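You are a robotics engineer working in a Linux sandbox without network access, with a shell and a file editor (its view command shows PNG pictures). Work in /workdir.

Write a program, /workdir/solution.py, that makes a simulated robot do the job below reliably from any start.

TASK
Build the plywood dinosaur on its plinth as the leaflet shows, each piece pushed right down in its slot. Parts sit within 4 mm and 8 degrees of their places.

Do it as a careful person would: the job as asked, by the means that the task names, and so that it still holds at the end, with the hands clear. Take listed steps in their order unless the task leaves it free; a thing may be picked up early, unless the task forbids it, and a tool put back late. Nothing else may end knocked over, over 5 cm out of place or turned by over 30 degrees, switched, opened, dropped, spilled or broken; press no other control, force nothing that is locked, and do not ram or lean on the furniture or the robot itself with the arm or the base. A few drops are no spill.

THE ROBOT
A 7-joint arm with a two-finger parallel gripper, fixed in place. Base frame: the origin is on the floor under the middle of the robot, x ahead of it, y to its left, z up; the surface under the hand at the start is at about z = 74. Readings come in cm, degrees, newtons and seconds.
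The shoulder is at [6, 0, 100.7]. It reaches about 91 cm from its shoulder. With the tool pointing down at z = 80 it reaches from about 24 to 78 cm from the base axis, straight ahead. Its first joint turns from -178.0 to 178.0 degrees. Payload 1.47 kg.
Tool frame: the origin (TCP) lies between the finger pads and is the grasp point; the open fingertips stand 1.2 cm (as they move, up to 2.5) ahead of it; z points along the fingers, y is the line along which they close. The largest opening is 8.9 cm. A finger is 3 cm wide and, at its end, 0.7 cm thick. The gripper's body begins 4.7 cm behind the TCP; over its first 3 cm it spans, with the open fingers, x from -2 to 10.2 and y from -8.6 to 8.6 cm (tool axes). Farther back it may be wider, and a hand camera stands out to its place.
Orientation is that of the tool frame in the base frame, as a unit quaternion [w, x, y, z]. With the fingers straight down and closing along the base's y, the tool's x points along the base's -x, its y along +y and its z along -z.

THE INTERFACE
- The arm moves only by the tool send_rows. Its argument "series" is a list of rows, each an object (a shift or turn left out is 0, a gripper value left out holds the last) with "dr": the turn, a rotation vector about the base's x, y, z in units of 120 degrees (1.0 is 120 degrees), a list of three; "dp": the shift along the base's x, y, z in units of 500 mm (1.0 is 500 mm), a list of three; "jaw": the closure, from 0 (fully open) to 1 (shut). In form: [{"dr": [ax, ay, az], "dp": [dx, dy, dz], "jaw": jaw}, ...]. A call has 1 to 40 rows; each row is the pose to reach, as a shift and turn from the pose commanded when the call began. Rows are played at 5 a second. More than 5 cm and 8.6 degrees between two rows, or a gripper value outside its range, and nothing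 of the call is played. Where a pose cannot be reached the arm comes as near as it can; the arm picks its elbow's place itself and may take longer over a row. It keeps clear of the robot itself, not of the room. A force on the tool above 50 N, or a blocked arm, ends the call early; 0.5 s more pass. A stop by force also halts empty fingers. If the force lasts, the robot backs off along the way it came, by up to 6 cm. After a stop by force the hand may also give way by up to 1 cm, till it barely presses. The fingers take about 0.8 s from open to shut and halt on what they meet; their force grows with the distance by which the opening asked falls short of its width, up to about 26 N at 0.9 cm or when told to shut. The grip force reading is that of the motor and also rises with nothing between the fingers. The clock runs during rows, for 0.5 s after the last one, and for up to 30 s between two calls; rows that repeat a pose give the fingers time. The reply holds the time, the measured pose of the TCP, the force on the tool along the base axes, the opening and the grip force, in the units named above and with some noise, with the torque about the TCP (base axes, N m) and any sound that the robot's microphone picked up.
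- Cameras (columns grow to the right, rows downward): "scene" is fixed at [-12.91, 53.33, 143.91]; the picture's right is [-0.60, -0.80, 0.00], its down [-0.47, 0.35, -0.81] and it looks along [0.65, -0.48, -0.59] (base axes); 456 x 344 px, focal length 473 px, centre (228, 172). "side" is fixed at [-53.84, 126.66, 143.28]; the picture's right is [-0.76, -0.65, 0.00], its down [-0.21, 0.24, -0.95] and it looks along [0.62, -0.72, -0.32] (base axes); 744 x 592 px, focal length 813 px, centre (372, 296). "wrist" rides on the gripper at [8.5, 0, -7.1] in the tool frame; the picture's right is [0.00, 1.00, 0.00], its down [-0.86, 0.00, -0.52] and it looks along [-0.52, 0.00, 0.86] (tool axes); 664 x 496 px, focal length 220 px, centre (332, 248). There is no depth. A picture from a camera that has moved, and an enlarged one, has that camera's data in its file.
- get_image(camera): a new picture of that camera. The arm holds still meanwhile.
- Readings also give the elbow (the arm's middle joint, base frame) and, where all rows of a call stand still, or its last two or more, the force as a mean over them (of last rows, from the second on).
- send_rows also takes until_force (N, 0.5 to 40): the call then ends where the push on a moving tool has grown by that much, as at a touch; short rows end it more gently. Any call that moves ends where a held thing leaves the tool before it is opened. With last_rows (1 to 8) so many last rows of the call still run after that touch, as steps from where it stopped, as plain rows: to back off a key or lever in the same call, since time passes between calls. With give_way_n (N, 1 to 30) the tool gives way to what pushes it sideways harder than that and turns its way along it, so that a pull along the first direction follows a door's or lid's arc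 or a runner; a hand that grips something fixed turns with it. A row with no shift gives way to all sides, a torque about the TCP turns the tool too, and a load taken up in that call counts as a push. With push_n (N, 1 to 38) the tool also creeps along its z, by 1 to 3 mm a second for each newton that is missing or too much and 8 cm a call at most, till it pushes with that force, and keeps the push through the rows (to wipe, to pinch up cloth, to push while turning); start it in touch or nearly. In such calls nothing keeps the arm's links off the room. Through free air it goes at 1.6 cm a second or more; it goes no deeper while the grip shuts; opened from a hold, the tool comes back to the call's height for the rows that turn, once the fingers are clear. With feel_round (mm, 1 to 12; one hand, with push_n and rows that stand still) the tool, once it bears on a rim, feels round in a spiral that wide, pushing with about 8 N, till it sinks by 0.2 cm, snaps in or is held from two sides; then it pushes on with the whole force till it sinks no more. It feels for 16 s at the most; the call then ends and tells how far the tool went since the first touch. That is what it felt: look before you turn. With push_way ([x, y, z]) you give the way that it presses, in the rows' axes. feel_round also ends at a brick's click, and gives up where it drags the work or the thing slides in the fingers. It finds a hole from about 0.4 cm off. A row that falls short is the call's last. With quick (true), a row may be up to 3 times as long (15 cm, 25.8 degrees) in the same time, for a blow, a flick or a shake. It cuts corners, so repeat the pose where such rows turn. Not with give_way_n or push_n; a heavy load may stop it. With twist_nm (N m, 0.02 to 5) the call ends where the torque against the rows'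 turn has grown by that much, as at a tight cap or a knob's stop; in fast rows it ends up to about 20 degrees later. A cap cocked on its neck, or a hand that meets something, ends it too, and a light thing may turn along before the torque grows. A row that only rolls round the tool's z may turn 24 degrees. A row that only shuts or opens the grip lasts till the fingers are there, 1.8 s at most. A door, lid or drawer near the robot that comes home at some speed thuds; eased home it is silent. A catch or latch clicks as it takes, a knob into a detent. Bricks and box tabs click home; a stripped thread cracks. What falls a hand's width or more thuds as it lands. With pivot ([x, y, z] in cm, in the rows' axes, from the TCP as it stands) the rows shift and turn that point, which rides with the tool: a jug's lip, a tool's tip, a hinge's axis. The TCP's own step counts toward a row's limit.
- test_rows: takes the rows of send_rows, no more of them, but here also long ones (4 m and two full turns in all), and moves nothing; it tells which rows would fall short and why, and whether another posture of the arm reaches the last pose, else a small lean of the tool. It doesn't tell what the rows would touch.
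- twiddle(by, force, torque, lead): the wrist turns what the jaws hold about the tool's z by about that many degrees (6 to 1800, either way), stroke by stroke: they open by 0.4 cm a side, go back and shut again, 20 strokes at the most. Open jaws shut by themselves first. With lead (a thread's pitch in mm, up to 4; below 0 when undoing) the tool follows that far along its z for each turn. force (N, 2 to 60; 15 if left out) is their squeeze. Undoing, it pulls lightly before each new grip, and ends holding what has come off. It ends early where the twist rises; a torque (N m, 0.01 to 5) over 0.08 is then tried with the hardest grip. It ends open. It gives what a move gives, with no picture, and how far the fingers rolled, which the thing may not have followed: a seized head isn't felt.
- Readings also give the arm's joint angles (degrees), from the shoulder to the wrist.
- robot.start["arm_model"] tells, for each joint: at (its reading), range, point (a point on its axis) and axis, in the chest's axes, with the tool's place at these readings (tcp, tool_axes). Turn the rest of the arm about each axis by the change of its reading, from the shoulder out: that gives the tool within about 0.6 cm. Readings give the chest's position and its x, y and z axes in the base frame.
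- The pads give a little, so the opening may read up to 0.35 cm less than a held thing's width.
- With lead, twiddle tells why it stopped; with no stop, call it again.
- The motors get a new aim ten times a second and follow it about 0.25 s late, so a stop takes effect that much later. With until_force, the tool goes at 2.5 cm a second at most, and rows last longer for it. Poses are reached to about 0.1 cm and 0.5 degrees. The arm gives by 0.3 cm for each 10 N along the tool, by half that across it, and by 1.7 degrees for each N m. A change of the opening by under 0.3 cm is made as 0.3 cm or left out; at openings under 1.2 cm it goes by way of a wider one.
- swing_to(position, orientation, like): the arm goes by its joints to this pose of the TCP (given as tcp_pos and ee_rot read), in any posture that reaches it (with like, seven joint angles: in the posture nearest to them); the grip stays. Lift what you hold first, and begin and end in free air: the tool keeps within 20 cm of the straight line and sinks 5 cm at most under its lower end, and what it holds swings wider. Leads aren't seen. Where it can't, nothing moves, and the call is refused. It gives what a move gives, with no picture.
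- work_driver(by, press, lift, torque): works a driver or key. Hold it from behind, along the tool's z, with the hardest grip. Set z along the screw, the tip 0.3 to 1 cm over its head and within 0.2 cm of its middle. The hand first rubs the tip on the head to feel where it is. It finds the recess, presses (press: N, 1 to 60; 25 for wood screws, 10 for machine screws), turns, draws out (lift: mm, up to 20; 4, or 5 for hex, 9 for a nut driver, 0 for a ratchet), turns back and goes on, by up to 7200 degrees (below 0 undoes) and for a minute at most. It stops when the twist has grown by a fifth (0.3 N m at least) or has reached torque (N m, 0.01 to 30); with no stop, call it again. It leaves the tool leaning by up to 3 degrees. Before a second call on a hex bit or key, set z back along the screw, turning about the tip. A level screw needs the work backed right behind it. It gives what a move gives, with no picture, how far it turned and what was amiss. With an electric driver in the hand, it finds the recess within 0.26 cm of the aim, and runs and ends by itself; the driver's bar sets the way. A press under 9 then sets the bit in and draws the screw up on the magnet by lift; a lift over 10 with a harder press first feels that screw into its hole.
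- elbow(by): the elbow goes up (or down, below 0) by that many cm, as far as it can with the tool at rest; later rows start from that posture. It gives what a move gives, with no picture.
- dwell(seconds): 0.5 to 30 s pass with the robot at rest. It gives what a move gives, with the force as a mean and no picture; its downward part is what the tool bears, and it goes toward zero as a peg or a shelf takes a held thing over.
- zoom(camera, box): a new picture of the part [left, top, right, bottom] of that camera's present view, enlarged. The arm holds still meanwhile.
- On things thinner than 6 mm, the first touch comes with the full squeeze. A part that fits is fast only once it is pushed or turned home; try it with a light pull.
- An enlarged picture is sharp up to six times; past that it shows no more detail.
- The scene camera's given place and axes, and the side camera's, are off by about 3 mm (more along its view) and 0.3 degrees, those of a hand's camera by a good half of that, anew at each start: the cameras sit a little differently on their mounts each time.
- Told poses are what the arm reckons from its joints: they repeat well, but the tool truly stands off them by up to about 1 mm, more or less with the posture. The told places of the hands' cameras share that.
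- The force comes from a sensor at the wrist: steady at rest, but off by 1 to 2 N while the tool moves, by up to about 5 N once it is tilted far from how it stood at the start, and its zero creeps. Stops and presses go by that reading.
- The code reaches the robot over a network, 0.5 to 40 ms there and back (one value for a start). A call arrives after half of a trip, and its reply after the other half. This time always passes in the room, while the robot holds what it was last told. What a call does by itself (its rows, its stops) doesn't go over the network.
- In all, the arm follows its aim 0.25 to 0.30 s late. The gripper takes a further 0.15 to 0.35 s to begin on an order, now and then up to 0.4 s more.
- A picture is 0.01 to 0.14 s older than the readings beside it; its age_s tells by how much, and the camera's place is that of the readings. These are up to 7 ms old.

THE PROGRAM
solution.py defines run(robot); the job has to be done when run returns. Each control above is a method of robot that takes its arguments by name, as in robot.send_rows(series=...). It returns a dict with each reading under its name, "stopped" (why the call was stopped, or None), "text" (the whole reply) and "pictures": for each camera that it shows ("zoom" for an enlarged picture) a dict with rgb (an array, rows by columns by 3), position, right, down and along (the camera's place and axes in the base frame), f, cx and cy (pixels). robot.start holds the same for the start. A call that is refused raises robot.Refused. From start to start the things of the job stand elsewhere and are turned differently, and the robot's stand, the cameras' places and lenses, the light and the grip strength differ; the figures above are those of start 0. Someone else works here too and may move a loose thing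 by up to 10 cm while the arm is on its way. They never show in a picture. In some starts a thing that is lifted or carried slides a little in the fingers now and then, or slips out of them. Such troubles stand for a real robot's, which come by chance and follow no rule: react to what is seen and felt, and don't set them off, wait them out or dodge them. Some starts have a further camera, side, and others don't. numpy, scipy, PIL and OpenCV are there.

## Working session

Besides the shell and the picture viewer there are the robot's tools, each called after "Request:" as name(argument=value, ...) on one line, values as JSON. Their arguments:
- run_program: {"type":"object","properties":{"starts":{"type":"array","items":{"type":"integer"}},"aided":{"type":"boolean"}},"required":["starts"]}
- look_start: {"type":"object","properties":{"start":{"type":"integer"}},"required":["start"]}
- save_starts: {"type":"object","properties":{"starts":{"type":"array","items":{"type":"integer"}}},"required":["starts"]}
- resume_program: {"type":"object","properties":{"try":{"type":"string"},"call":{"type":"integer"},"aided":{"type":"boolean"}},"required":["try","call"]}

Start 0 reads:
clock: 0.0
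tcp_pos: [40.77, -21.91, 107.46]
ee_rot: [0.0, 0.0, 1.0, 0.0]
wrist_force: [0.0, 0.0, 0.0]
moment: [0.0, 0.0, 0.0]
gripper_width: 8.89
finger_force: 0.2
joint angles: [-41.3, -13.3, 7.9, 113.1, 1.8, 80.1, 146.1]
elbow: [5.21, 1.68, 130.4]
chest position: [-0.0, -0.0, 100.7]
chest axes: [[1.0, 0.0004, 0.0], [-0.0004, 1.0, 0.0], [0.0, 0.0, 1.0]]
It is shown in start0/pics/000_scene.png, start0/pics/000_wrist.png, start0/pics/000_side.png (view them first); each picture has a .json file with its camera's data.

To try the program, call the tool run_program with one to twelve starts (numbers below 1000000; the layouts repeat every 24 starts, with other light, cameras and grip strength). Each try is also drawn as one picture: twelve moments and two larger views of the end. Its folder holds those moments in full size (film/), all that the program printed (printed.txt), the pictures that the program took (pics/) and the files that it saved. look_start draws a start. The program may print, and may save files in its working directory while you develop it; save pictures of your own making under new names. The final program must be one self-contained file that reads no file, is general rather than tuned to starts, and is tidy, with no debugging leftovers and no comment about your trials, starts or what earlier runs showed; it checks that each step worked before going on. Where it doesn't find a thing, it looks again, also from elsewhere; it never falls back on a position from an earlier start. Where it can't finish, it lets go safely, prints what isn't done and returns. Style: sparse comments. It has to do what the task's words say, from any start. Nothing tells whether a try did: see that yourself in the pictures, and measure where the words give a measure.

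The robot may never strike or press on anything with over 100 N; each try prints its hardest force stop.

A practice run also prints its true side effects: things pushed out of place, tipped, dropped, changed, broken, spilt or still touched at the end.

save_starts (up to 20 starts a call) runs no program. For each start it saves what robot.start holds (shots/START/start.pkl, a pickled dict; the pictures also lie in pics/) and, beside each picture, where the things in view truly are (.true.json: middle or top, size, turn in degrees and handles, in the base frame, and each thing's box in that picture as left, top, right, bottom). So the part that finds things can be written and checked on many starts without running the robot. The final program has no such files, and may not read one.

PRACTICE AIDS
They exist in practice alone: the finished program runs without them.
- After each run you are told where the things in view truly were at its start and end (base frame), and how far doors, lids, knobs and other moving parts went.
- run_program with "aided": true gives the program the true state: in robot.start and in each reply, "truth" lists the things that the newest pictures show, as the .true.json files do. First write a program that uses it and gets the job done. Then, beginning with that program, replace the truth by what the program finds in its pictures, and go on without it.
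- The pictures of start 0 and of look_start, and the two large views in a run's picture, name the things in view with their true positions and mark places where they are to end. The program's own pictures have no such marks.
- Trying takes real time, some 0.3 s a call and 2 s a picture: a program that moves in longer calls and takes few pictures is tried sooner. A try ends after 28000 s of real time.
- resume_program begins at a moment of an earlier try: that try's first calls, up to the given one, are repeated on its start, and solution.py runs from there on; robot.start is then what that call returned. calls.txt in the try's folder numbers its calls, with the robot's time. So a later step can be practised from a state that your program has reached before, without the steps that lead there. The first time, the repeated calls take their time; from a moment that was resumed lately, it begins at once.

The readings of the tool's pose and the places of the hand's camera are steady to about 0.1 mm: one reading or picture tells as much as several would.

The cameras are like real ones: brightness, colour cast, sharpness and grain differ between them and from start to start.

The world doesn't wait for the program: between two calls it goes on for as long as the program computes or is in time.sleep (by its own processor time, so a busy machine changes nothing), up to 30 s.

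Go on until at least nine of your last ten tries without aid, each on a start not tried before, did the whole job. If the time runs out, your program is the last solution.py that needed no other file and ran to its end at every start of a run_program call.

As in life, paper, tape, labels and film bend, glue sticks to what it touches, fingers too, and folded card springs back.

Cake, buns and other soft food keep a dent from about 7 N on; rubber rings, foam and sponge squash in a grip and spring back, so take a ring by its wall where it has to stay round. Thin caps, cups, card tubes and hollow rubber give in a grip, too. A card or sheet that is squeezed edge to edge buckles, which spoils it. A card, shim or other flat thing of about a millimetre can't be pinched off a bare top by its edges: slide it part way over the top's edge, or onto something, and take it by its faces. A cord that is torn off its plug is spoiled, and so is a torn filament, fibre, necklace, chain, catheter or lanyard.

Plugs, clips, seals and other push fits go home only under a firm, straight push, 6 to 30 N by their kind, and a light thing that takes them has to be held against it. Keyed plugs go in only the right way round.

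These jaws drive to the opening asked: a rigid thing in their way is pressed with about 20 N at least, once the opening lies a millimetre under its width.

```bash
cd /workdir; ls -laR . | head -50; cat start0/pics/*.json; nproc; free -g; python3 -c "import cv2, scipy, numpy; print(cv2.__version__, scipy.__version__, numpy.__version__)"
```

```text
.:
total 16
drwxr-xr-x  4 agent agent 4096 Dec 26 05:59 .
drwxr-xr-x 22 root  root  4096 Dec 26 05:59 ..
drwxr-xr-x  2 agent agent 4096 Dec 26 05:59 pics
drwxr-xr-x  3 agent agent 4096 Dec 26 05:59 start0

./pics:
total 8
drwxr-xr-x 2 agent agent 4096 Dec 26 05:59 .
drwxr-xr-x 4 agent agent 4096 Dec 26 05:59 ..

./start0:
total 12
drwxr-xr-x 3 agent agent 4096 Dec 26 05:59 .
drwxr-xr-x 4 agent agent 4096 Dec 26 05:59 ..
drwxr-xr-x 2 agent agent 4096 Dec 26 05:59 pics

./start0/pics:
total 1288
drwxr-xr-x 2 agent agent   4096 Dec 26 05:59 .
drwxr-xr-x 3 agent agent   4096 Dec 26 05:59 ..
-rw-r--r-- 1 agent agent    197 Jan  1  1970 000_scene.json
-rw-r--r-- 1 agent agent 263755 Jan  1  1970 000_scene.png
-rw-r--r-- 1 agent agent    198 Jan  1  1970 000_side.json
-rw-r--r-- 1 agent agent 603435 Jan  1  1970 000_side.png
-rw-r--r-- 1 agent agent    193 Jan  1  1970 000_wrist.json
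-rw-r--r-- 1 agent agent 422643 Jan  1  1970 000_wrist.png
{"position": [-12.91, 53.33, 143.91], "right": [-0.5959, -0.803, 0.0], "down": [-0.4745, 0.3521, -0.8067], "along": [0.6478, -0.4808, -0.5909], "f": 472.6, "cx": 228.0, "cy": 172.0, "age_s": 0.046}{"position": [-53.84, 126.66, 143.28], "right": [-0.758, -0.6523, 0.0], "down": [-0.2104, 0.2445, -0.9466], "along": [0.6174, -0.7175, -0.3225], "f": 813.3, "cx": 372.0, "cy": 296.0, "age_s": 0.021}{"position": [32.36, -21.93, 114.55], "right": [0.0001, 1.0, 0.0002], "down": [0.8558, -0.0002, 0.5173], "along": [0.5173, 0.0001, -0.8558], "f": 220.3, "cx": 332.0, "cy": 248.0, "age_s": 0.05}2
               total        used        free      shared  buff/cache   available
Mem:               3           0           3           0           0           3
Swap:              0           0           0
4.12.0 1.16.1 2.3.5
```

View /workdir/start0/pics/000_scene.png

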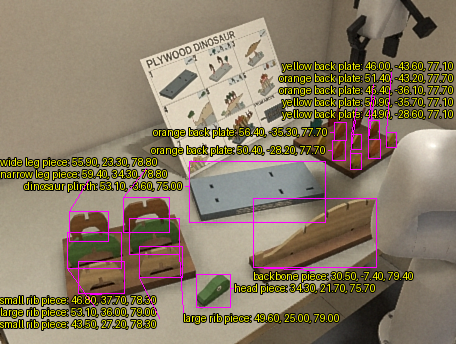

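View /workdir/start0/pics/000_wrist.png

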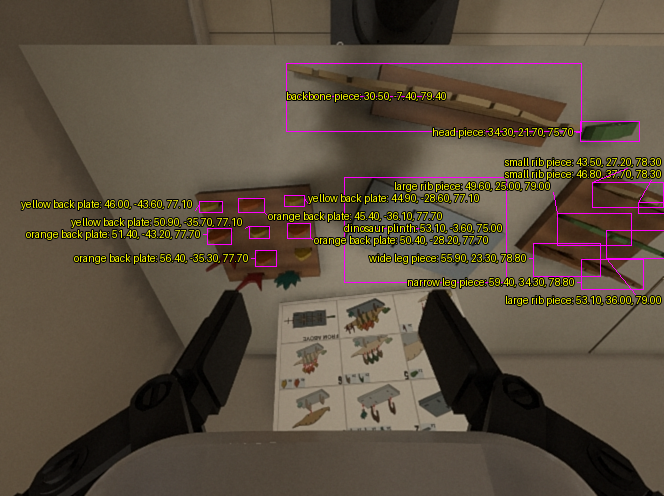

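View /workdir/start0/pics/000_side.png

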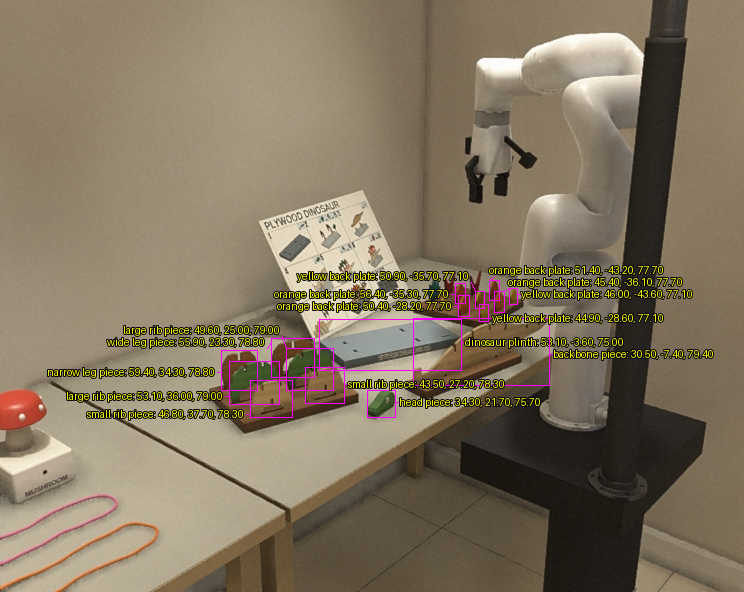

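Request:
save_starts(starts=[0,1,2,3,4,5,6,7,8,9,10,11])

```text
shots/0: start.pkl, pics/000_scene.true.json, pics/000_wrist.true.json, pics/000_side.true.json
shots/1: start.pkl, pics/000_scene.true.json, pics/000_wrist.true.json, pics/000_side.true.json
shots/2: start.pkl, pics/000_scene.true.json, pics/000_wrist.true.json, pics/000_side.true.json
shots/3: start.pkl, pics/000_scene.true.json, pics/000_wrist.true.json, pics/000_side.true.json
shots/4: start.pkl, pics/000_scene.true.json, pics/000_wrist.true.json, pics/000_side.true.json
shots/5: start.pkl, pics/000_scene.true.json, pics/000_wrist.true.json, pics/000_side.true.json
shots/6: start.pkl, pics/000_scene.true.json, pics/000_wrist.true.json, pics/000_side.true.json
shots/7: start.pkl, pics/000_scene.true.json, pics/000_wrist.true.json, pics/000_side.true.json
shots/8: start.pkl, pics/000_scene.true.json, pics/000_wrist.true.json, pics/000_side.true.json
shots/9: start.pkl, pics/000_scene.true.json, pics/000_wrist.true.json, pics/000_side.true.json
shots/10: start.pkl, pics/000_scene.true.json, pics/000_wrist.true.json, pics/000_side.true.json
shots/11: start.pkl, pics/000_scene.true.json, pics/000_wrist.true.json, pics/000_side.true.json
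```

Request:
look_start(start=1)

```text
clock: 0.0
tcp_pos: [36.08, 13.83, 108.57]
ee_rot: [0.0, 0.0, 1.0, 0.0]
wrist_force: [0.0, 0.0, 0.0]
moment: [0.0, 0.0, 0.0]
gripper_width: 8.89
finger_force: 0.1
joint angles: [57.5, -32.0, -23.9, 123.8, -12.4, 86.0, -142.2]
elbow: [1.69, -10.8, 128.12]
chest position: [0.02, 0.01, 100.68]
chest axes: [[1.0, 0.0, 0.0], [0.0, 1.0, 0.0], [0.0, 0.0, 1.0]]
pictures: runs/002_start1/pics/000_scene.png, runs/002_start1/pics/000_wrist.png, runs/002_start1/pics/000_side.png
```

```bash
cd /workdir; ls shots/0 shots/0/pics; python3 -c "
import pickle, json
s=pickle.load(open('shots/0/start.pkl','rb'))
for k,v in s.items():
    if k!='pictures': print(k, ':', v)
for k,v in s['pictures'].items():
    print(k, {a:(b if a!='rgb' else b.shape) for a,b in v.items()})
"; cat shots/0/pics/000_scene.true.json
```

```text
shots/0:
pics
start.pkl

shots/0/pics:
000_scene.json
000_scene.png
000_scene.true.json
000_side.json
000_side.png
000_side.true.json
000_wrist.json
000_wrist.png
000_wrist.true.json
stopped : None
text : clock: 0.0
tcp_pos: [40.77, -21.91, 107.46]
ee_rot: [0.0, 0.0, 1.0, 0.0]
wrist_force: [0.0, 0.0, 0.0]
moment: [0.0, 0.0, 0.0]
gripper_width: 8.89
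finger_force: 0.2
joint angles: [-41.3, -13.3, 7.9, 113.1, 1.8, 80.1, 146.1]
elbow: [5.21, 1.68, 130.4]
chest position: [-0.0, -0.0, 100.7]
chest axes: [[1.0, 0.0004, 0.0], [-0.0004, 1.0, 0.0], [0.0, 0.0, 1.0]]
clock : 0.0
tcp_pos : [40.77, -21.91, 107.46]
ee_rot : [0.0, 0.0, 1.0, 0.0]
wrist_force : [0.0, 0.0, 0.0]
moment : [0.0, 0.0, 0.0]
gripper_width : 8.89
finger_force : 0.2
joint angles : [-41.3, -13.3, 7.9, 113.1, 1.8, 80.1, 146.1]
elbow : [5.21, 1.68, 130.4]
chest position : [-0.0, -0.0, 100.7]
chest axes : [[1.0, 0.0004, 0.0], [-0.0004, 1.0, 0.0], [0.0, 0.0, 1.0]]
arm_model : {'at': [-41.26, -13.33, 7.9, 113.13, 1.84, 80.1, 146.12], 'range': [[-175.0, 175.0], [-116.0, 118.0], [-175.0, 175.0], [-3.0, 181.0], [-175.0, 175.0], [-95.0, 178.0], [-175.0, 175.0]], 'point': [[6.0, 0.0, 0.0], [6.0, 0.0, 0.0], [0.92, 4.46, 28.51], [5.2, 1.66, 29.71], [34.45, -17.69, 31.45], [34.45, -17.69, 31.45], [40.76, -21.92, 21.74]], 'axis': [[0.0, 0.0, 1.0], [0.6594, 0.7518, 0.0], [-0.1734, 0.1521, 0.973], [0.5527, 0.8328, -0.0317], [0.8178, -0.5492, -0.1721], [0.5576, 0.8301, 0.0], [-0.0001, 0.0001, -1.0]], 'slides': [False, False, False, False, False, False, False], 'tcp': [40.76, -21.92, 6.76], 'tool_axes': [[-1.0, 0.0002, 0.0001], [0.0002, 1.0, 0.0001], [-0.0001, 0.0001, -1.0]]}
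scene {'position': array([-12.91,  53.33, 143.91]), 'right': array([-0.5959, -0.803 ,  0.    ]), 'down': array([-0.4745,  0.3521, -0.8067]), 'along': array([ 0.6478, -0.4808, -0.5909]), 'f': 472.6, 'cx': 228.0, 'cy': 172.0, 'age_s': 0.046, 'rgb': (344, 456, 3)}
wrist {'position': array([ 32.36, -21.93, 114.55]), 'right': array([1.e-04, 1.e+00, 2.e-04]), 'down': array([ 8.558e-01, -2.000e-04,  5.173e-01]), 'along': array([ 5.173e-01,  1.000e-04, -8.558e-01]), 'f': 220.3, 'cx': 332.0, 'cy': 248.0, 'age_s': 0.05, 'rgb': (496, 664, 3)}
side {'position': array([-53.84, 126.66, 143.28]), 'right': array([-0.758 , -0.6523,  0.    ]), 'down': array([-0.2104,  0.2445, -0.9466]), 'along': array([ 0.6174, -0.7175, -0.3225]), 'f': 813.3, 'cx': 372.0, 'cy': 296.0, 'age_s': 0.021, 'rgb': (592, 744, 3)}
{"time_s": 0.0, "things": [{"name": "dinosaur plinth", "centre": [53.1, -3.6, 75.0], "size": [29.0, 13.0, 2.0], "yaw": -111.0, "tilt": 0, "foot_top_z": [74.0, 76.0], "box": [189, 161, 325, 222]}, {"name": "narrow leg piece", "centre": [59.4, 34.3, 78.8], "size": [7.4, 0.6, 8.1], "yaw": -108.0, "tilt": 0, "foot_top_z": [74.8, 82.9], "box": [69, 211, 108, 241]}, {"name": "wide leg piece", "centre": [55.9, 23.3, 78.8], "size": [9.4, 0.6, 8.1], "yaw": -108.0, "tilt": 0, "foot_top_z": [74.8, 82.9], "box": [123, 197, 169, 232]}, {"name": "backbone piece", "centre": [30.5, -7.4, 79.4], "size": [40.6, 0.6, 9.0], "yaw": -99.0, "tilt": 0, "foot_top_z": [74.9, 83.9], "box": [253, 198, 376, 267]}, {"name": "head piece", "centre": [34.3, 21.7, 75.7], "size": [6.7, 1.9, 3.4], "yaw": -84.0, "tilt": 0, "foot_top_z": [74.0, 77.4], "box": [196, 274, 230, 307]}, {"name": "small rib piece", "centre": [46.8, 37.7, 78.3], "size": [8.0, 0.6, 7.0], "yaw": -108.0, "tilt": 0, "foot_top_z": [74.8, 81.8], "box": [78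, 261, 124, 293]}, {"name": "yellow back plate", "centre": [44.9, -28.6, 77.1], "size": [3.4, 0.6, 4.5], "yaw": -86.0, "tilt": 0, "foot_top_z": [74.9, 79.4], "box": [350, 153, 361, 169]}, {"name": "yellow back plate", "centre": [50.9, -35.7, 77.1], "size": [3.4, 0.6, 4.5], "yaw": -86.0, "tilt": 0, "foot_top_z": [74.9, 79.4], "box": [351, 134, 361, 149]}, {"name": "large rib piece", "centre": [53.1, 36.0, 79.0], "size": [9.8, 0.6, 8.4], "yaw": -108.0, "tilt": 0, "foot_top_z": [74.8, 83.2], "box": [67, 232, 121, 268]}, {"name": "orange back plate", "centre": [45.4, -36.1, 77.7], "size": [4.2, 0.6, 5.6], "yaw": -86.0, "tilt": 0, "foot_top_z": [74.9, 80.5], "box": [368, 139, 380, 158]}, {"name": "orange back plate", "centre": [50.4, -28.2, 77.7], "size": [4.2, 0.6, 5.6], "yaw": -86.0, "tilt": 0, "foot_top_z": [74.9, 80.5], "box": [332, 140, 345, 160]}, {"name": "large rib piece", "centre": [49.6, 25.0, 79.0], "size": [9.8, 0.6, 8.4], "yaw": -108.0, "tilt": 0, "foot_top_z": [74.8, 83.2], "box": [129, 218, 179, 254]}, {"name": "orange back plate", "centre": [51.4, -43.2, 77.7], "size": [4.2, 0.6, 5.6], "yaw": -86.0, "tilt": 0, "foot_top_z": [74.9, 80.5], "box": [368, 120, 379, 139]}, {"name": "orange back plate", "centre": [56.4, -35.3, 77.7], "size": [4.2, 0.6, 5.6], "yaw": -86.0, "tilt": 0, "foot_top_z": [74.9, 80.5], "box": [334, 122, 346, 140]}, {"name": "small rib piece", "centre": [43.5, 27.2, 78.3], "size": [8.0, 0.6, 7.0], "yaw": -108.0, "tilt": 0, "foot_top_z": [74.8, 81.8], "box": [139, 246, 182, 277]}, {"name": "yellow back plate", "centre": [46.0, -43.6, 77.1], "size": [3.4, 0.6, 4.5], "yaw": -86.0, "tilt": 0, "foot_top_z": [74.9, 79.4], "box": [386, 132, 396, 147]}]}
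```

View /workdir/runs/002_start1/pics/000_scene.png

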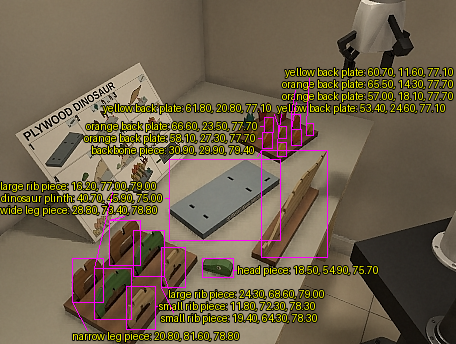

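```bash
cd /workdir; mkdir -p v; python3 -c "
import pickle, cv2, numpy as np
ims=[];ws=[]
for i in range(12):
    s=pickle.load(open(f'shots/{i}/start.pkl','rb'))
    print(i, s['tcp_pos'], s['ee_rot'], s['joint angles'], list(s['pictures']), [ (p['rgb'].shape, p['f']) for p in s['pictures'].values()], s['pictures']['scene']['position'])
    ims.append(cv2.resize(s['pictures']['scene']['rgb'][:,:,::-1],(456,344)))
    ws.append(cv2.resize(s['pictures']['wrist']['rgb'][:,:,::-1],(664,496)))
cv2.imwrite('v/scenes.png', np.vstack([np.hstack(ims[i*4:i*4+4]) for i in range(3)]))
cv2.imwrite('v/wrists.png', np.vstack([np.hstack(ws[i*3:i*3+3]) for i in range(4)]))
"
```

```text
0 [40.77, -21.91, 107.46] [0.0, 0.0, 1.0, 0.0] [-41.3, -13.3, 7.9, 113.1, 1.8, 80.1, 146.1] ['scene', 'wrist', 'side'] [((344, 456, 3), 472.6), ((496, 664, 3), 220.3), ((592, 744, 3), 813.3)] [-12.91  53.33 143.91]
1 [36.08, 13.83, 108.57] [0.0, 0.0, 1.0, 0.0] [57.5, -32.0, -23.9, 123.8, -12.4, 86.0, -142.2] ['scene', 'wrist', 'side'] [((344, 456, 3), 395.7), ((496, 664, 3), 220.3), ((592, 744, 3), 813.3)] [-35.29  68.56 145.66]
2 [21.87, 32.62, 107.01] [-0.001, 0.001, 1.0, 0.0] [64.8, -22.5, -0.6, 122.2, -0.2, 80.4, -115.7] ['scene', 'wrist', 'side'] [((344, 456, 3), 325.2), ((496, 664, 3), 220.3), ((592, 744, 3), 736.6)] [ 13.74  88.93 154.48]
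3 [40.33, 34.03, 103.61] [0.0, 0.0, 1.0, 0.0] [44.6, 0.8, 0.1, 104.6, 0.0, 74.6, -135.3] ['scene', 'wrist', 'side'] [((344, 456, 3), 419.3), ((496, 664, 3), 220.3), ((592, 744, 3), 813.3)] [-41.27  40.13 138.8 ]
4 [12.45, 42.7, 105.45] [-0.001, 0.001, 1.0, 0.001] [80.9, -9.3, 0.4, 112.6, 0.2, 76.7, -98.7] ['scene', 'wrist', 'side'] [((344, 456, 3), 320.7), ((496, 664, 3), 220.3), ((592, 744, 3), 666.7)] [ 42.41 -12.45 166.2 ]
5 [12.21, 35.15, 100.2] [0.0, 0.002, 1.0, 0.0] [80.0, -23.1, 0.0, 133.8, 0.0, 69.4, -99.9] ['scene', 'wrist', 'side'] [((344, 456, 3), 461.2), ((496, 664, 3), 220.3), ((592, 744, 3), 663.0)] [-41.79 106.31 169.27]
6 [31.37, -35.49, 103.12] [0.0, 0.0, 1.0, 0.0] [-53.3, -8.2, -1.1, 115.2, -0.2, 73.0, 125.6] ['scene', 'wrist', 'side'] [((344, 456, 3), 426.8), ((496, 664, 3), 220.3), ((592, 744, 3), 813.3)] [  1.84  60.5  146.77]
7 [21.45, 46.48, 102.51] [0.0, 0.0, 1.0, 0.001] [68.7, 2.1, 2.9, 104.9, -0.1, 72.9, -108.3] ['scene', 'wrist', 'side'] [((344, 456, 3), 472.6), ((496, 664, 3), 220.3), ((592, 744, 3), 677.8)] [ 40.74 -33.52 162.29]
8 [39.8, 28.71, 104.16] [0.001, 0.001, 1.0, 0.001] [41.0, -7.0, -0.6, 112.4, -0.1, 74.5, -139.5] ['scene', 'wrist', 'side'] [((344, 456, 3), 470.0), ((496, 664, 3), 220.3), ((592, 744, 3), 813.3)] [-47.71  33.98 152.21]
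9 [41.05, 33.17, 106.87] [0.0, 0.0, 1.0, 0.0] [42.9, 0.6, 0.5, 99.5, 0.0, 79.9, -136.6] ['scene', 'wrist', 'side'] [((344, 456, 3), 421.7), ((496, 664, 3), 220.3), ((592, 744, 3), 727.2)] [ -2.5  -47.62 159.14]
10 [37.06, 12.67, 101.45] [0.0, 0.0, 1.0, 0.0] [69.4, -36.6, -37.2, 134.4, -21.7, 77.2, -136.9] ['scene', 'wrist', 'side'] [((344, 456, 3), 334.7), ((496, 664, 3), 220.3), ((592, 744, 3), 813.3)] [ -5.45  52.32 167.19]
11 [13.58, 42.42, 99.17] [0.0, -0.001, 1.0, 0.0] [78.2, -8.2, 1.6, 121.8, 0.3, 66.5, -100.4] ['scene', 'wrist', 'side'] [((344, 456, 3), 435.7), ((496, 664, 3), 220.3), ((592, 744, 3), 674.6)] [ -4.83 116.01 180.74]
```

View /workdir/v/scenes.png

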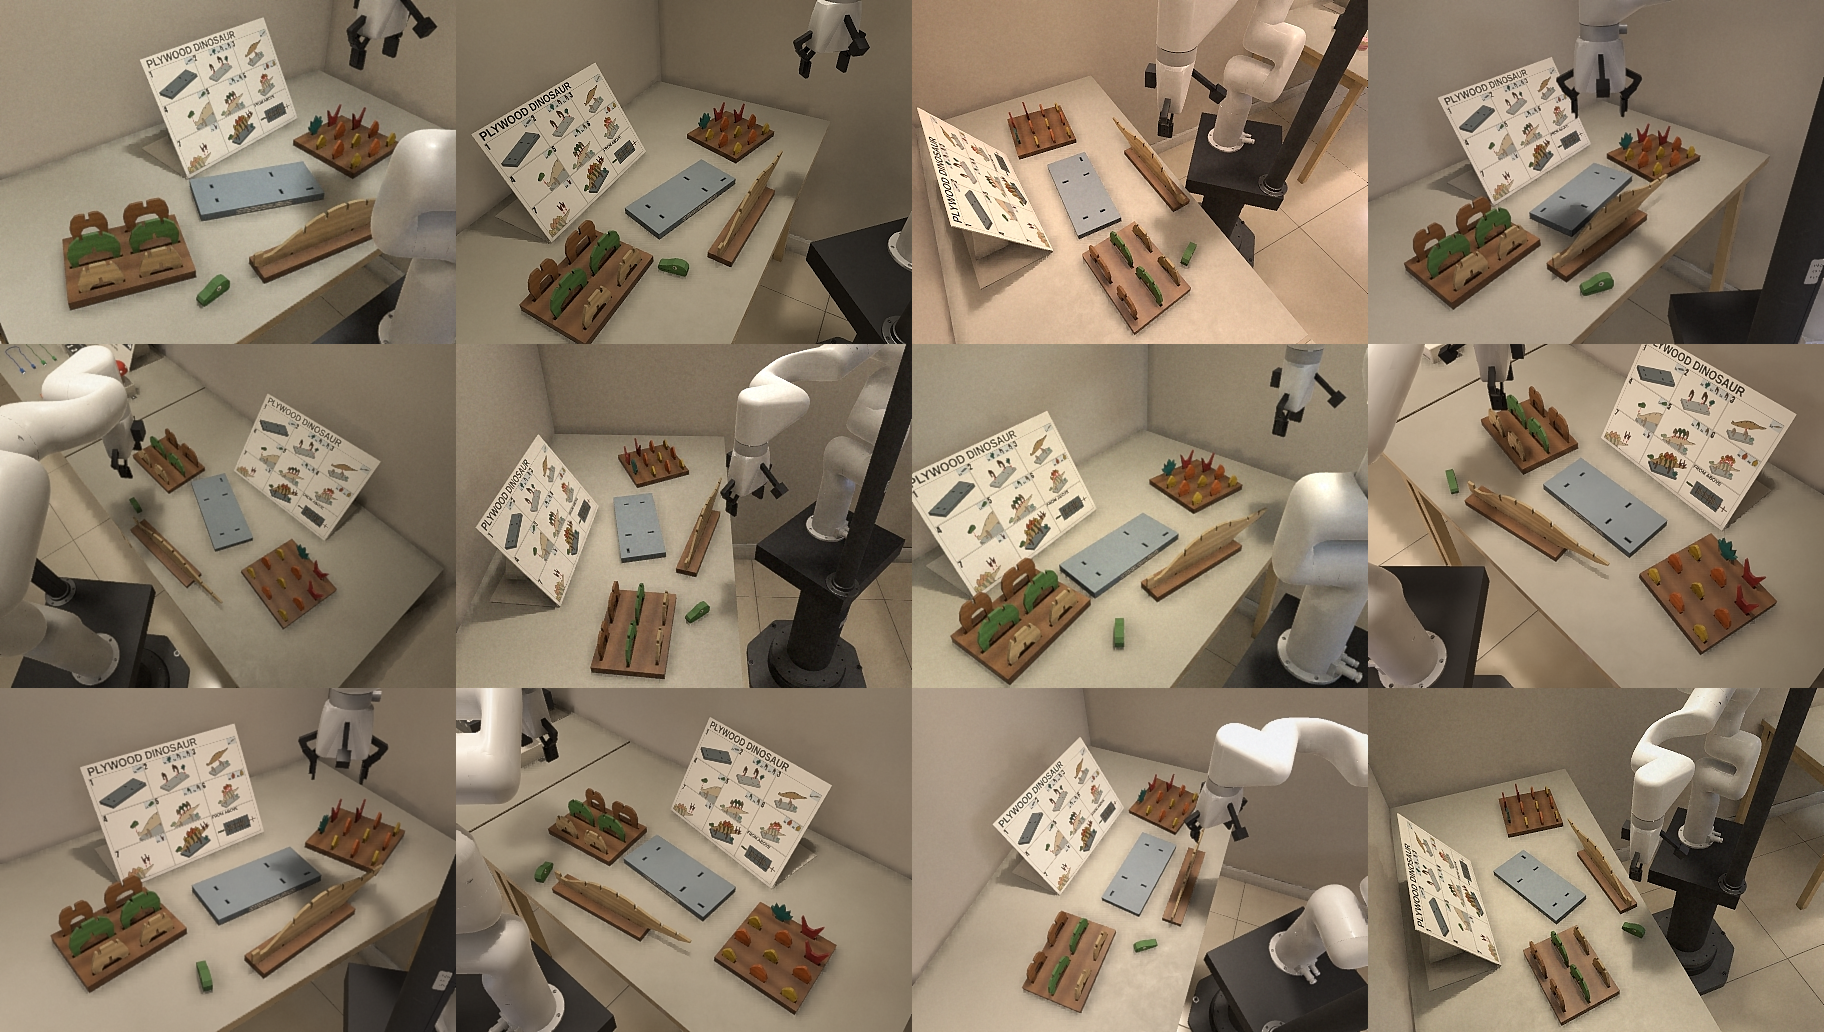

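View /workdir/v/wrists.png

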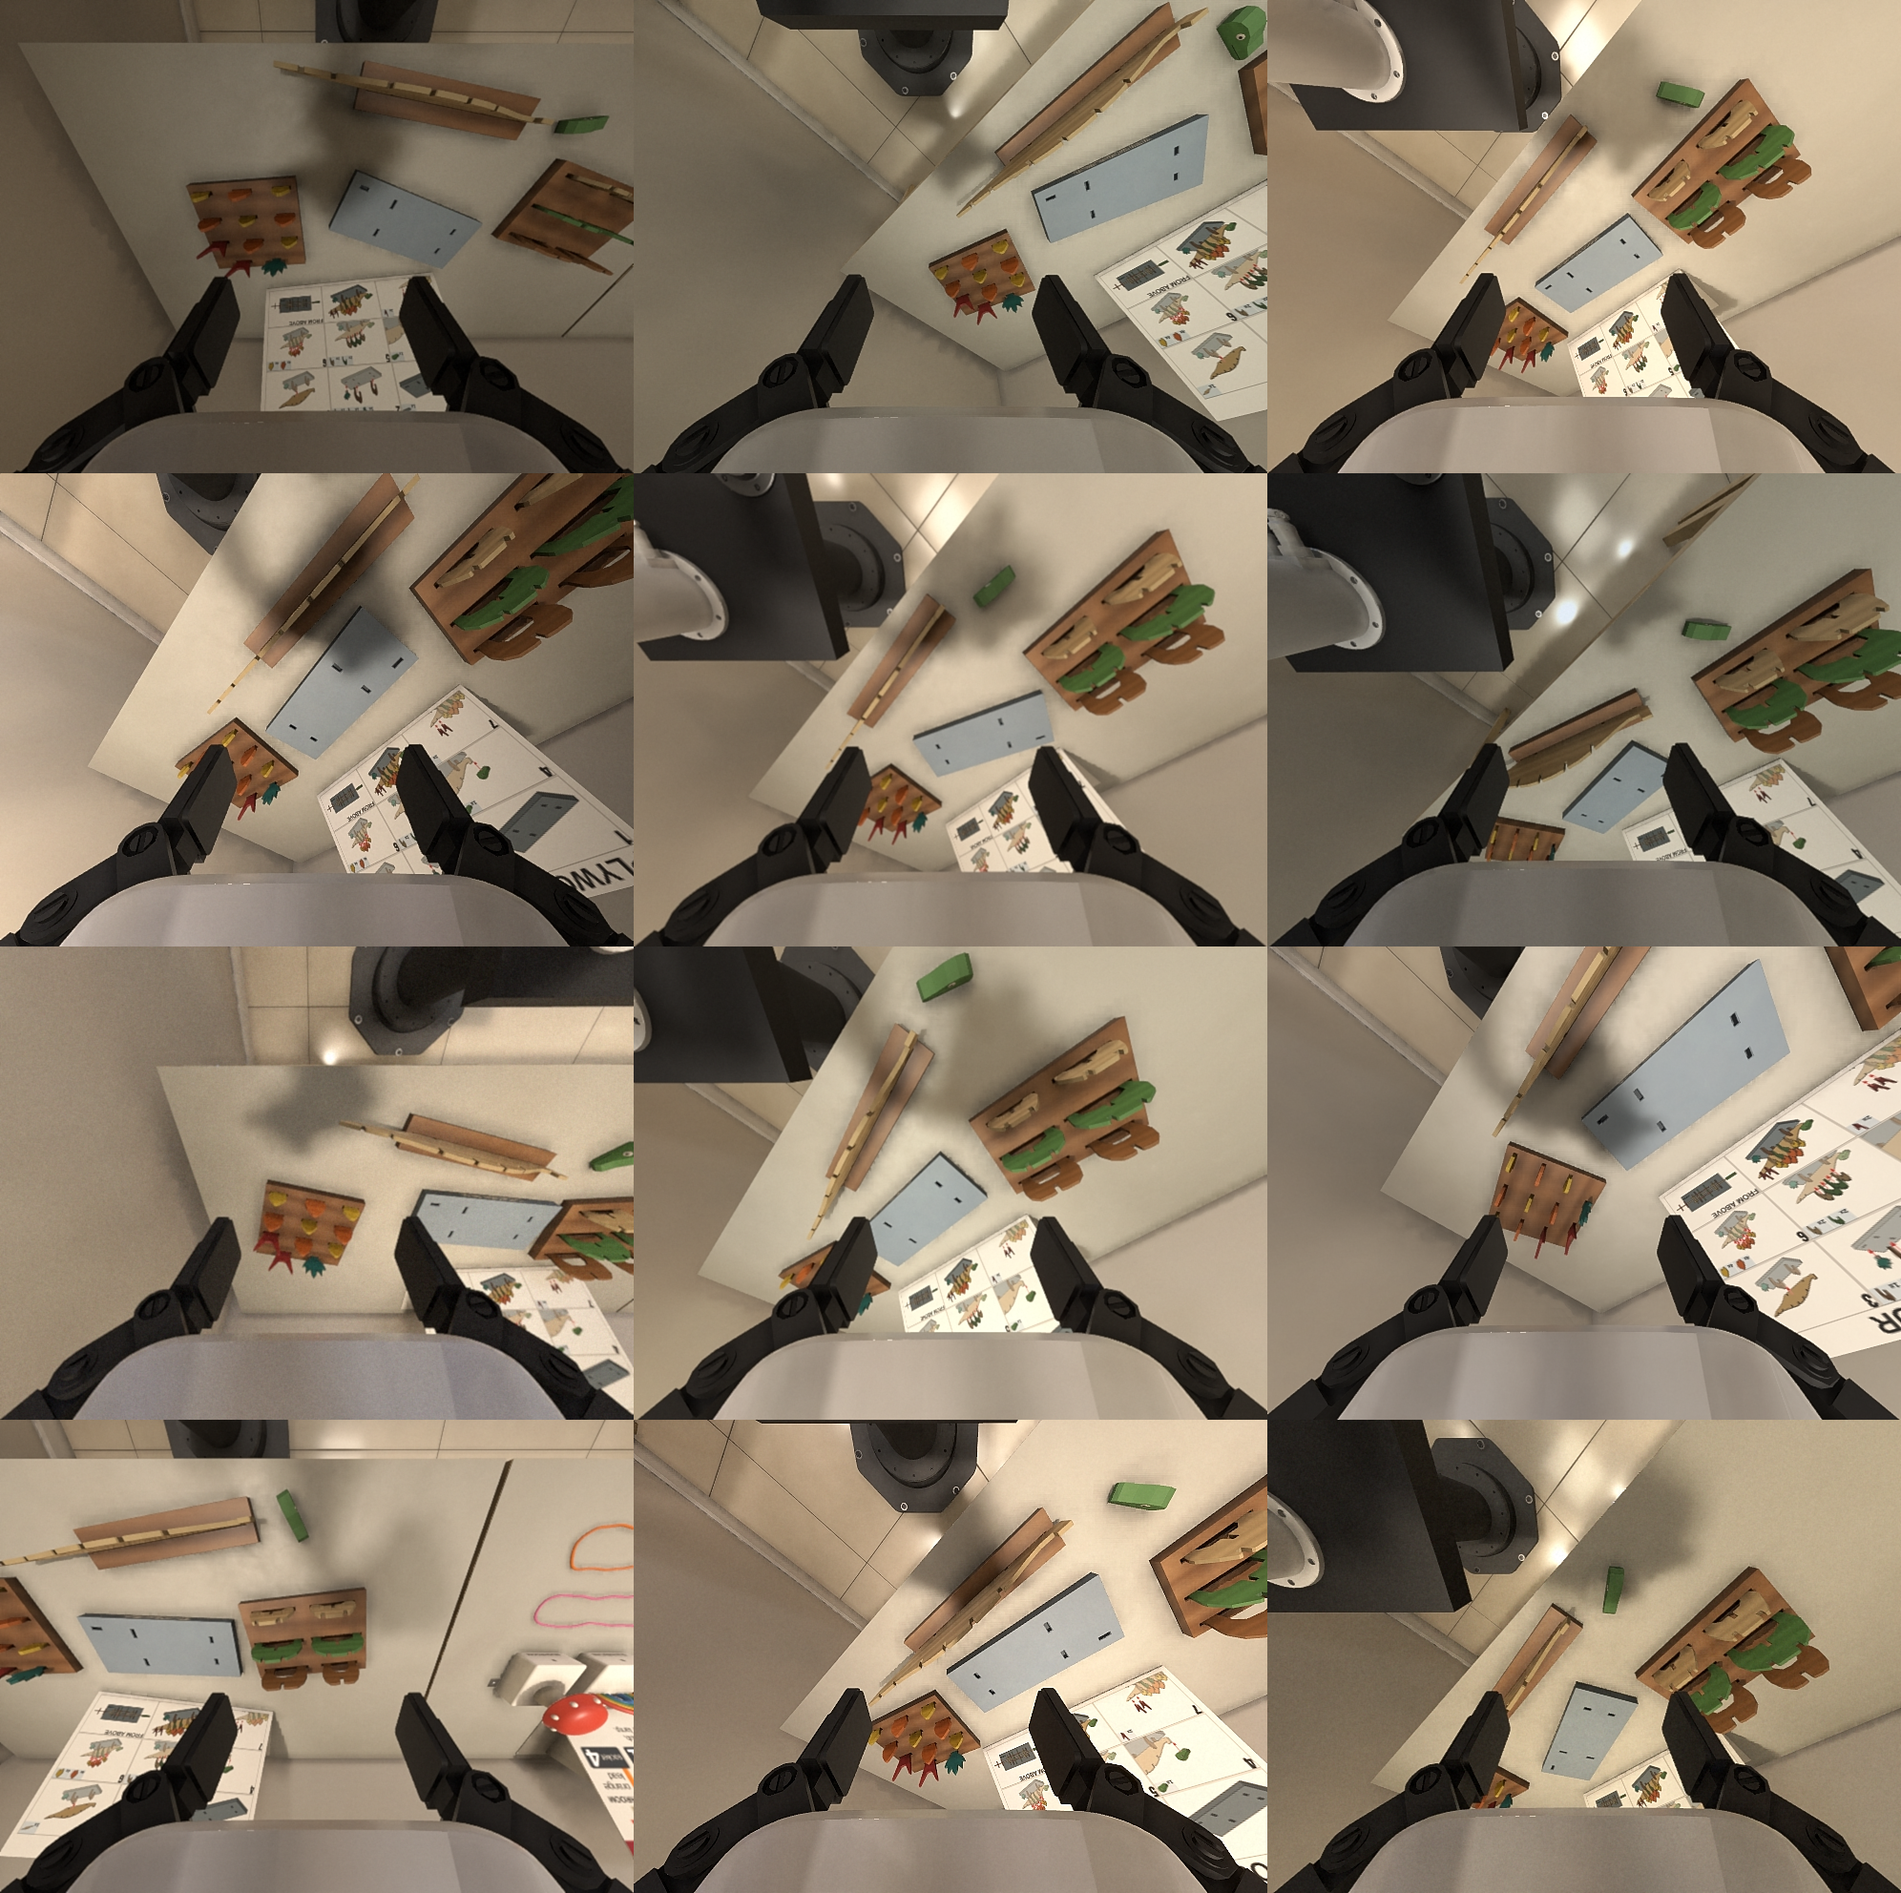

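```bash
cd /workdir; cat > solution.py <<'EOF'
import numpy as np, cv2
def run(robot):
    def z(cam, box):
        r = robot.zoom(camera=cam, box=box)
        p = r['pictures']['zoom']
        print(cam, box, p['rgb'].shape, p['f'], p['cx'], p['cy'])
    z('scene', [135, 10, 305, 180])
    z('scene', [140, 40, 225, 115])
    z('scene', [195, 30, 280, 105])
    z('scene', [150, 80, 235, 150])
    z('scene', [205, 70, 290, 140])
    z('scene', [165, 115, 250, 180])
    z('scene', [215, 95, 300, 160])
    z('scene', [290, 95, 400, 180])
    z('scene', [55, 190, 205, 315])
    z('scene', [185, 260, 245, 315])
    z('scene', [240, 190, 385, 290])
    z('scene', [180, 150, 330, 230])
EOF
```

```text
(no output)
```

Request:
run_program(starts=[0], aided=true)

```text
start 0: the program ran to its end; ended at 0 s after 12 calls; force stops 0; side effects: none; picture: runs/003_start0/film.png
truly, at the start (base frame, cm): dinosaur plinth middle [53.1, -3.6, 75.0], turned -111.0 degrees; narrow leg piece middle [59.4, 34.3, 78.8], turned -108.0 degrees; wide leg piece middle [55.9, 23.3, 78.8], turned -108.0 degrees; backbone piece middle [30.5, -7.4, 79.4], turned -99.0 degrees; head piece middle [34.3, 21.7, 75.7], turned -84.0 degrees; small rib piece middle [46.8, 37.7, 78.3], turned -108.0 degrees; yellow back plate middle [44.9, -28.6, 77.1], turned -86.0 degrees; yellow back plate middle [50.9, -35.7, 77.1], turned -86.0 degrees; large rib piece middle [53.1, 36.0, 79.0], turned -108.0 degrees; orange back plate middle [45.4, -36.1, 77.7], turned -86.0 degrees; orange back plate middle [50.4, -28.2, 77.7], turned -86.0 degrees; large rib piece middle [49.6, 25.0, 79.0], turned -108.0 degrees; orange back plate middle [51.4, -43.2, 77.7], turned -86.0 degrees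; orange back plate middle [56.4, -35.3, 77.7], turned -86.0 degrees; small rib piece middle [43.5, 27.2, 78.3], turned -108.0 degrees; yellow back plate middle [46.0, -43.6, 77.1], turned -86.0 degrees
truly, at the end (base frame, cm): dinosaur plinth middle [53.1, -3.6, 75.0], turned -111.0 degrees; narrow leg piece middle [59.4, 34.3, 78.8], turned -108.0 degrees; wide leg piece middle [55.9, 23.3, 78.8], turned -108.0 degrees; backbone piece middle [30.5, -7.4, 79.4], turned -99.0 degrees; head piece middle [34.3, 21.7, 75.7], turned -84.0 degrees; small rib piece middle [46.8, 37.7, 78.3], turned -108.0 degrees; yellow back plate middle [44.9, -28.6, 77.1], turned -86.0 degrees; yellow back plate middle [50.9, -35.7, 77.1], turned -86.0 degrees; large rib piece middle [53.1, 36.0, 79.0], turned -108.0 degrees; orange back plate middle [45.4, -36.1, 77.7], turned -86.0 degrees; orange back plate middle [50.4, -28.2, 77.7], turned -86.0 degrees; large rib piece middle [49.6, 25.0, 79.0], turned -108.0 degrees; orange back plate middle [51.4, -43.2, 77.7], turned -86.0 degrees; orange back plate middle [56.4, -35.3, 77.7], turned -86.0 degrees; small rib piece middle [43.5, 27.2, 78.3], turned -108.0 degrees; yellow back plate middle [46.0, -43.6, 77.1], turned -86.0 degrees
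scene [135, 10, 305, 180] (344, 456, 3) 956.3 244.2 327.8
scene [140, 40, 225, 115] (344, 456, 3) 2167.5 436.7 605.4
scene [195, 30, 280, 105] (344, 456, 3) 2167.5 184.4 651.3
scene [150, 80, 235, 150] (344, 456, 3) 2322.3 402.5 452.1
scene [205, 70, 290, 140] (344, 456, 3) 2322.3 132.2 501.3
scene [165, 115, 250, 180] (344, 456, 3) 2501.0 336.5 301.7
scene [215, 95, 300, 160] (344, 456, 3) 2501.0 71.9 407.5
scene [290, 95, 400, 180] (344, 456, 3) 1912.5 -245.5 311.6
scene [55, 190, 205, 315] (344, 456, 3) 1300.5 497.7 -49.5
scene [185, 260, 245, 315] (344, 456, 3) 2955.7 309.3 -550.4
scene [240, 190, 385, 290] (344, 456, 3) 1486.1 -37.7 -41.8
scene [180, 150, 330, 230] (344, 456, 3) 1436.6 145.9 117.3
```

```bash
cd /workdir; ls runs/003_start0 runs/003_start0/pics; cat runs/003_start0/calls.txt; python3 -c "
import cv2,glob,numpy as np
fs=sorted(glob.glob('runs/003_start0/pics/*zoom*.png'))
ims=[cv2.imread(f) for f in fs]
cv2.imwrite('v/a.png', np.vstack([np.hstack(ims[i*4:i*4+4]) for i in range(3)]))
"
```

```text
runs/003_start0:
calls.txt
film
film.png
pics
printed.txt
solution.py

runs/003_start0/pics:
000_scene.json
000_scene.png
000_side.json
000_side.png
000_wrist.json
000_wrist.png
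001_zoom.json
001_zoom.png
002_zoom.json
002_zoom.png
003_zoom.json
003_zoom.png
004_zoom.json
004_zoom.png
005_zoom.json
005_zoom.png
006_zoom.json
006_zoom.png
007_zoom.json
007_zoom.png
008_zoom.json
008_zoom.png
009_zoom.json
009_zoom.png
010_zoom.json
010_zoom.png
011_zoom.json
011_zoom.png
012_zoom.json
012_zoom.png
1 0.0 s zoom
2 0.1 s zoom
3 0.1 s zoom
4 0.1 s zoom
5 0.1 s zoom
6 0.2 s zoom
7 0.2 s zoom
8 0.2 s zoom
9 0.2 s zoom
10 0.3 s zoom
11 0.3 s zoom
12 0.3 s zoom
```

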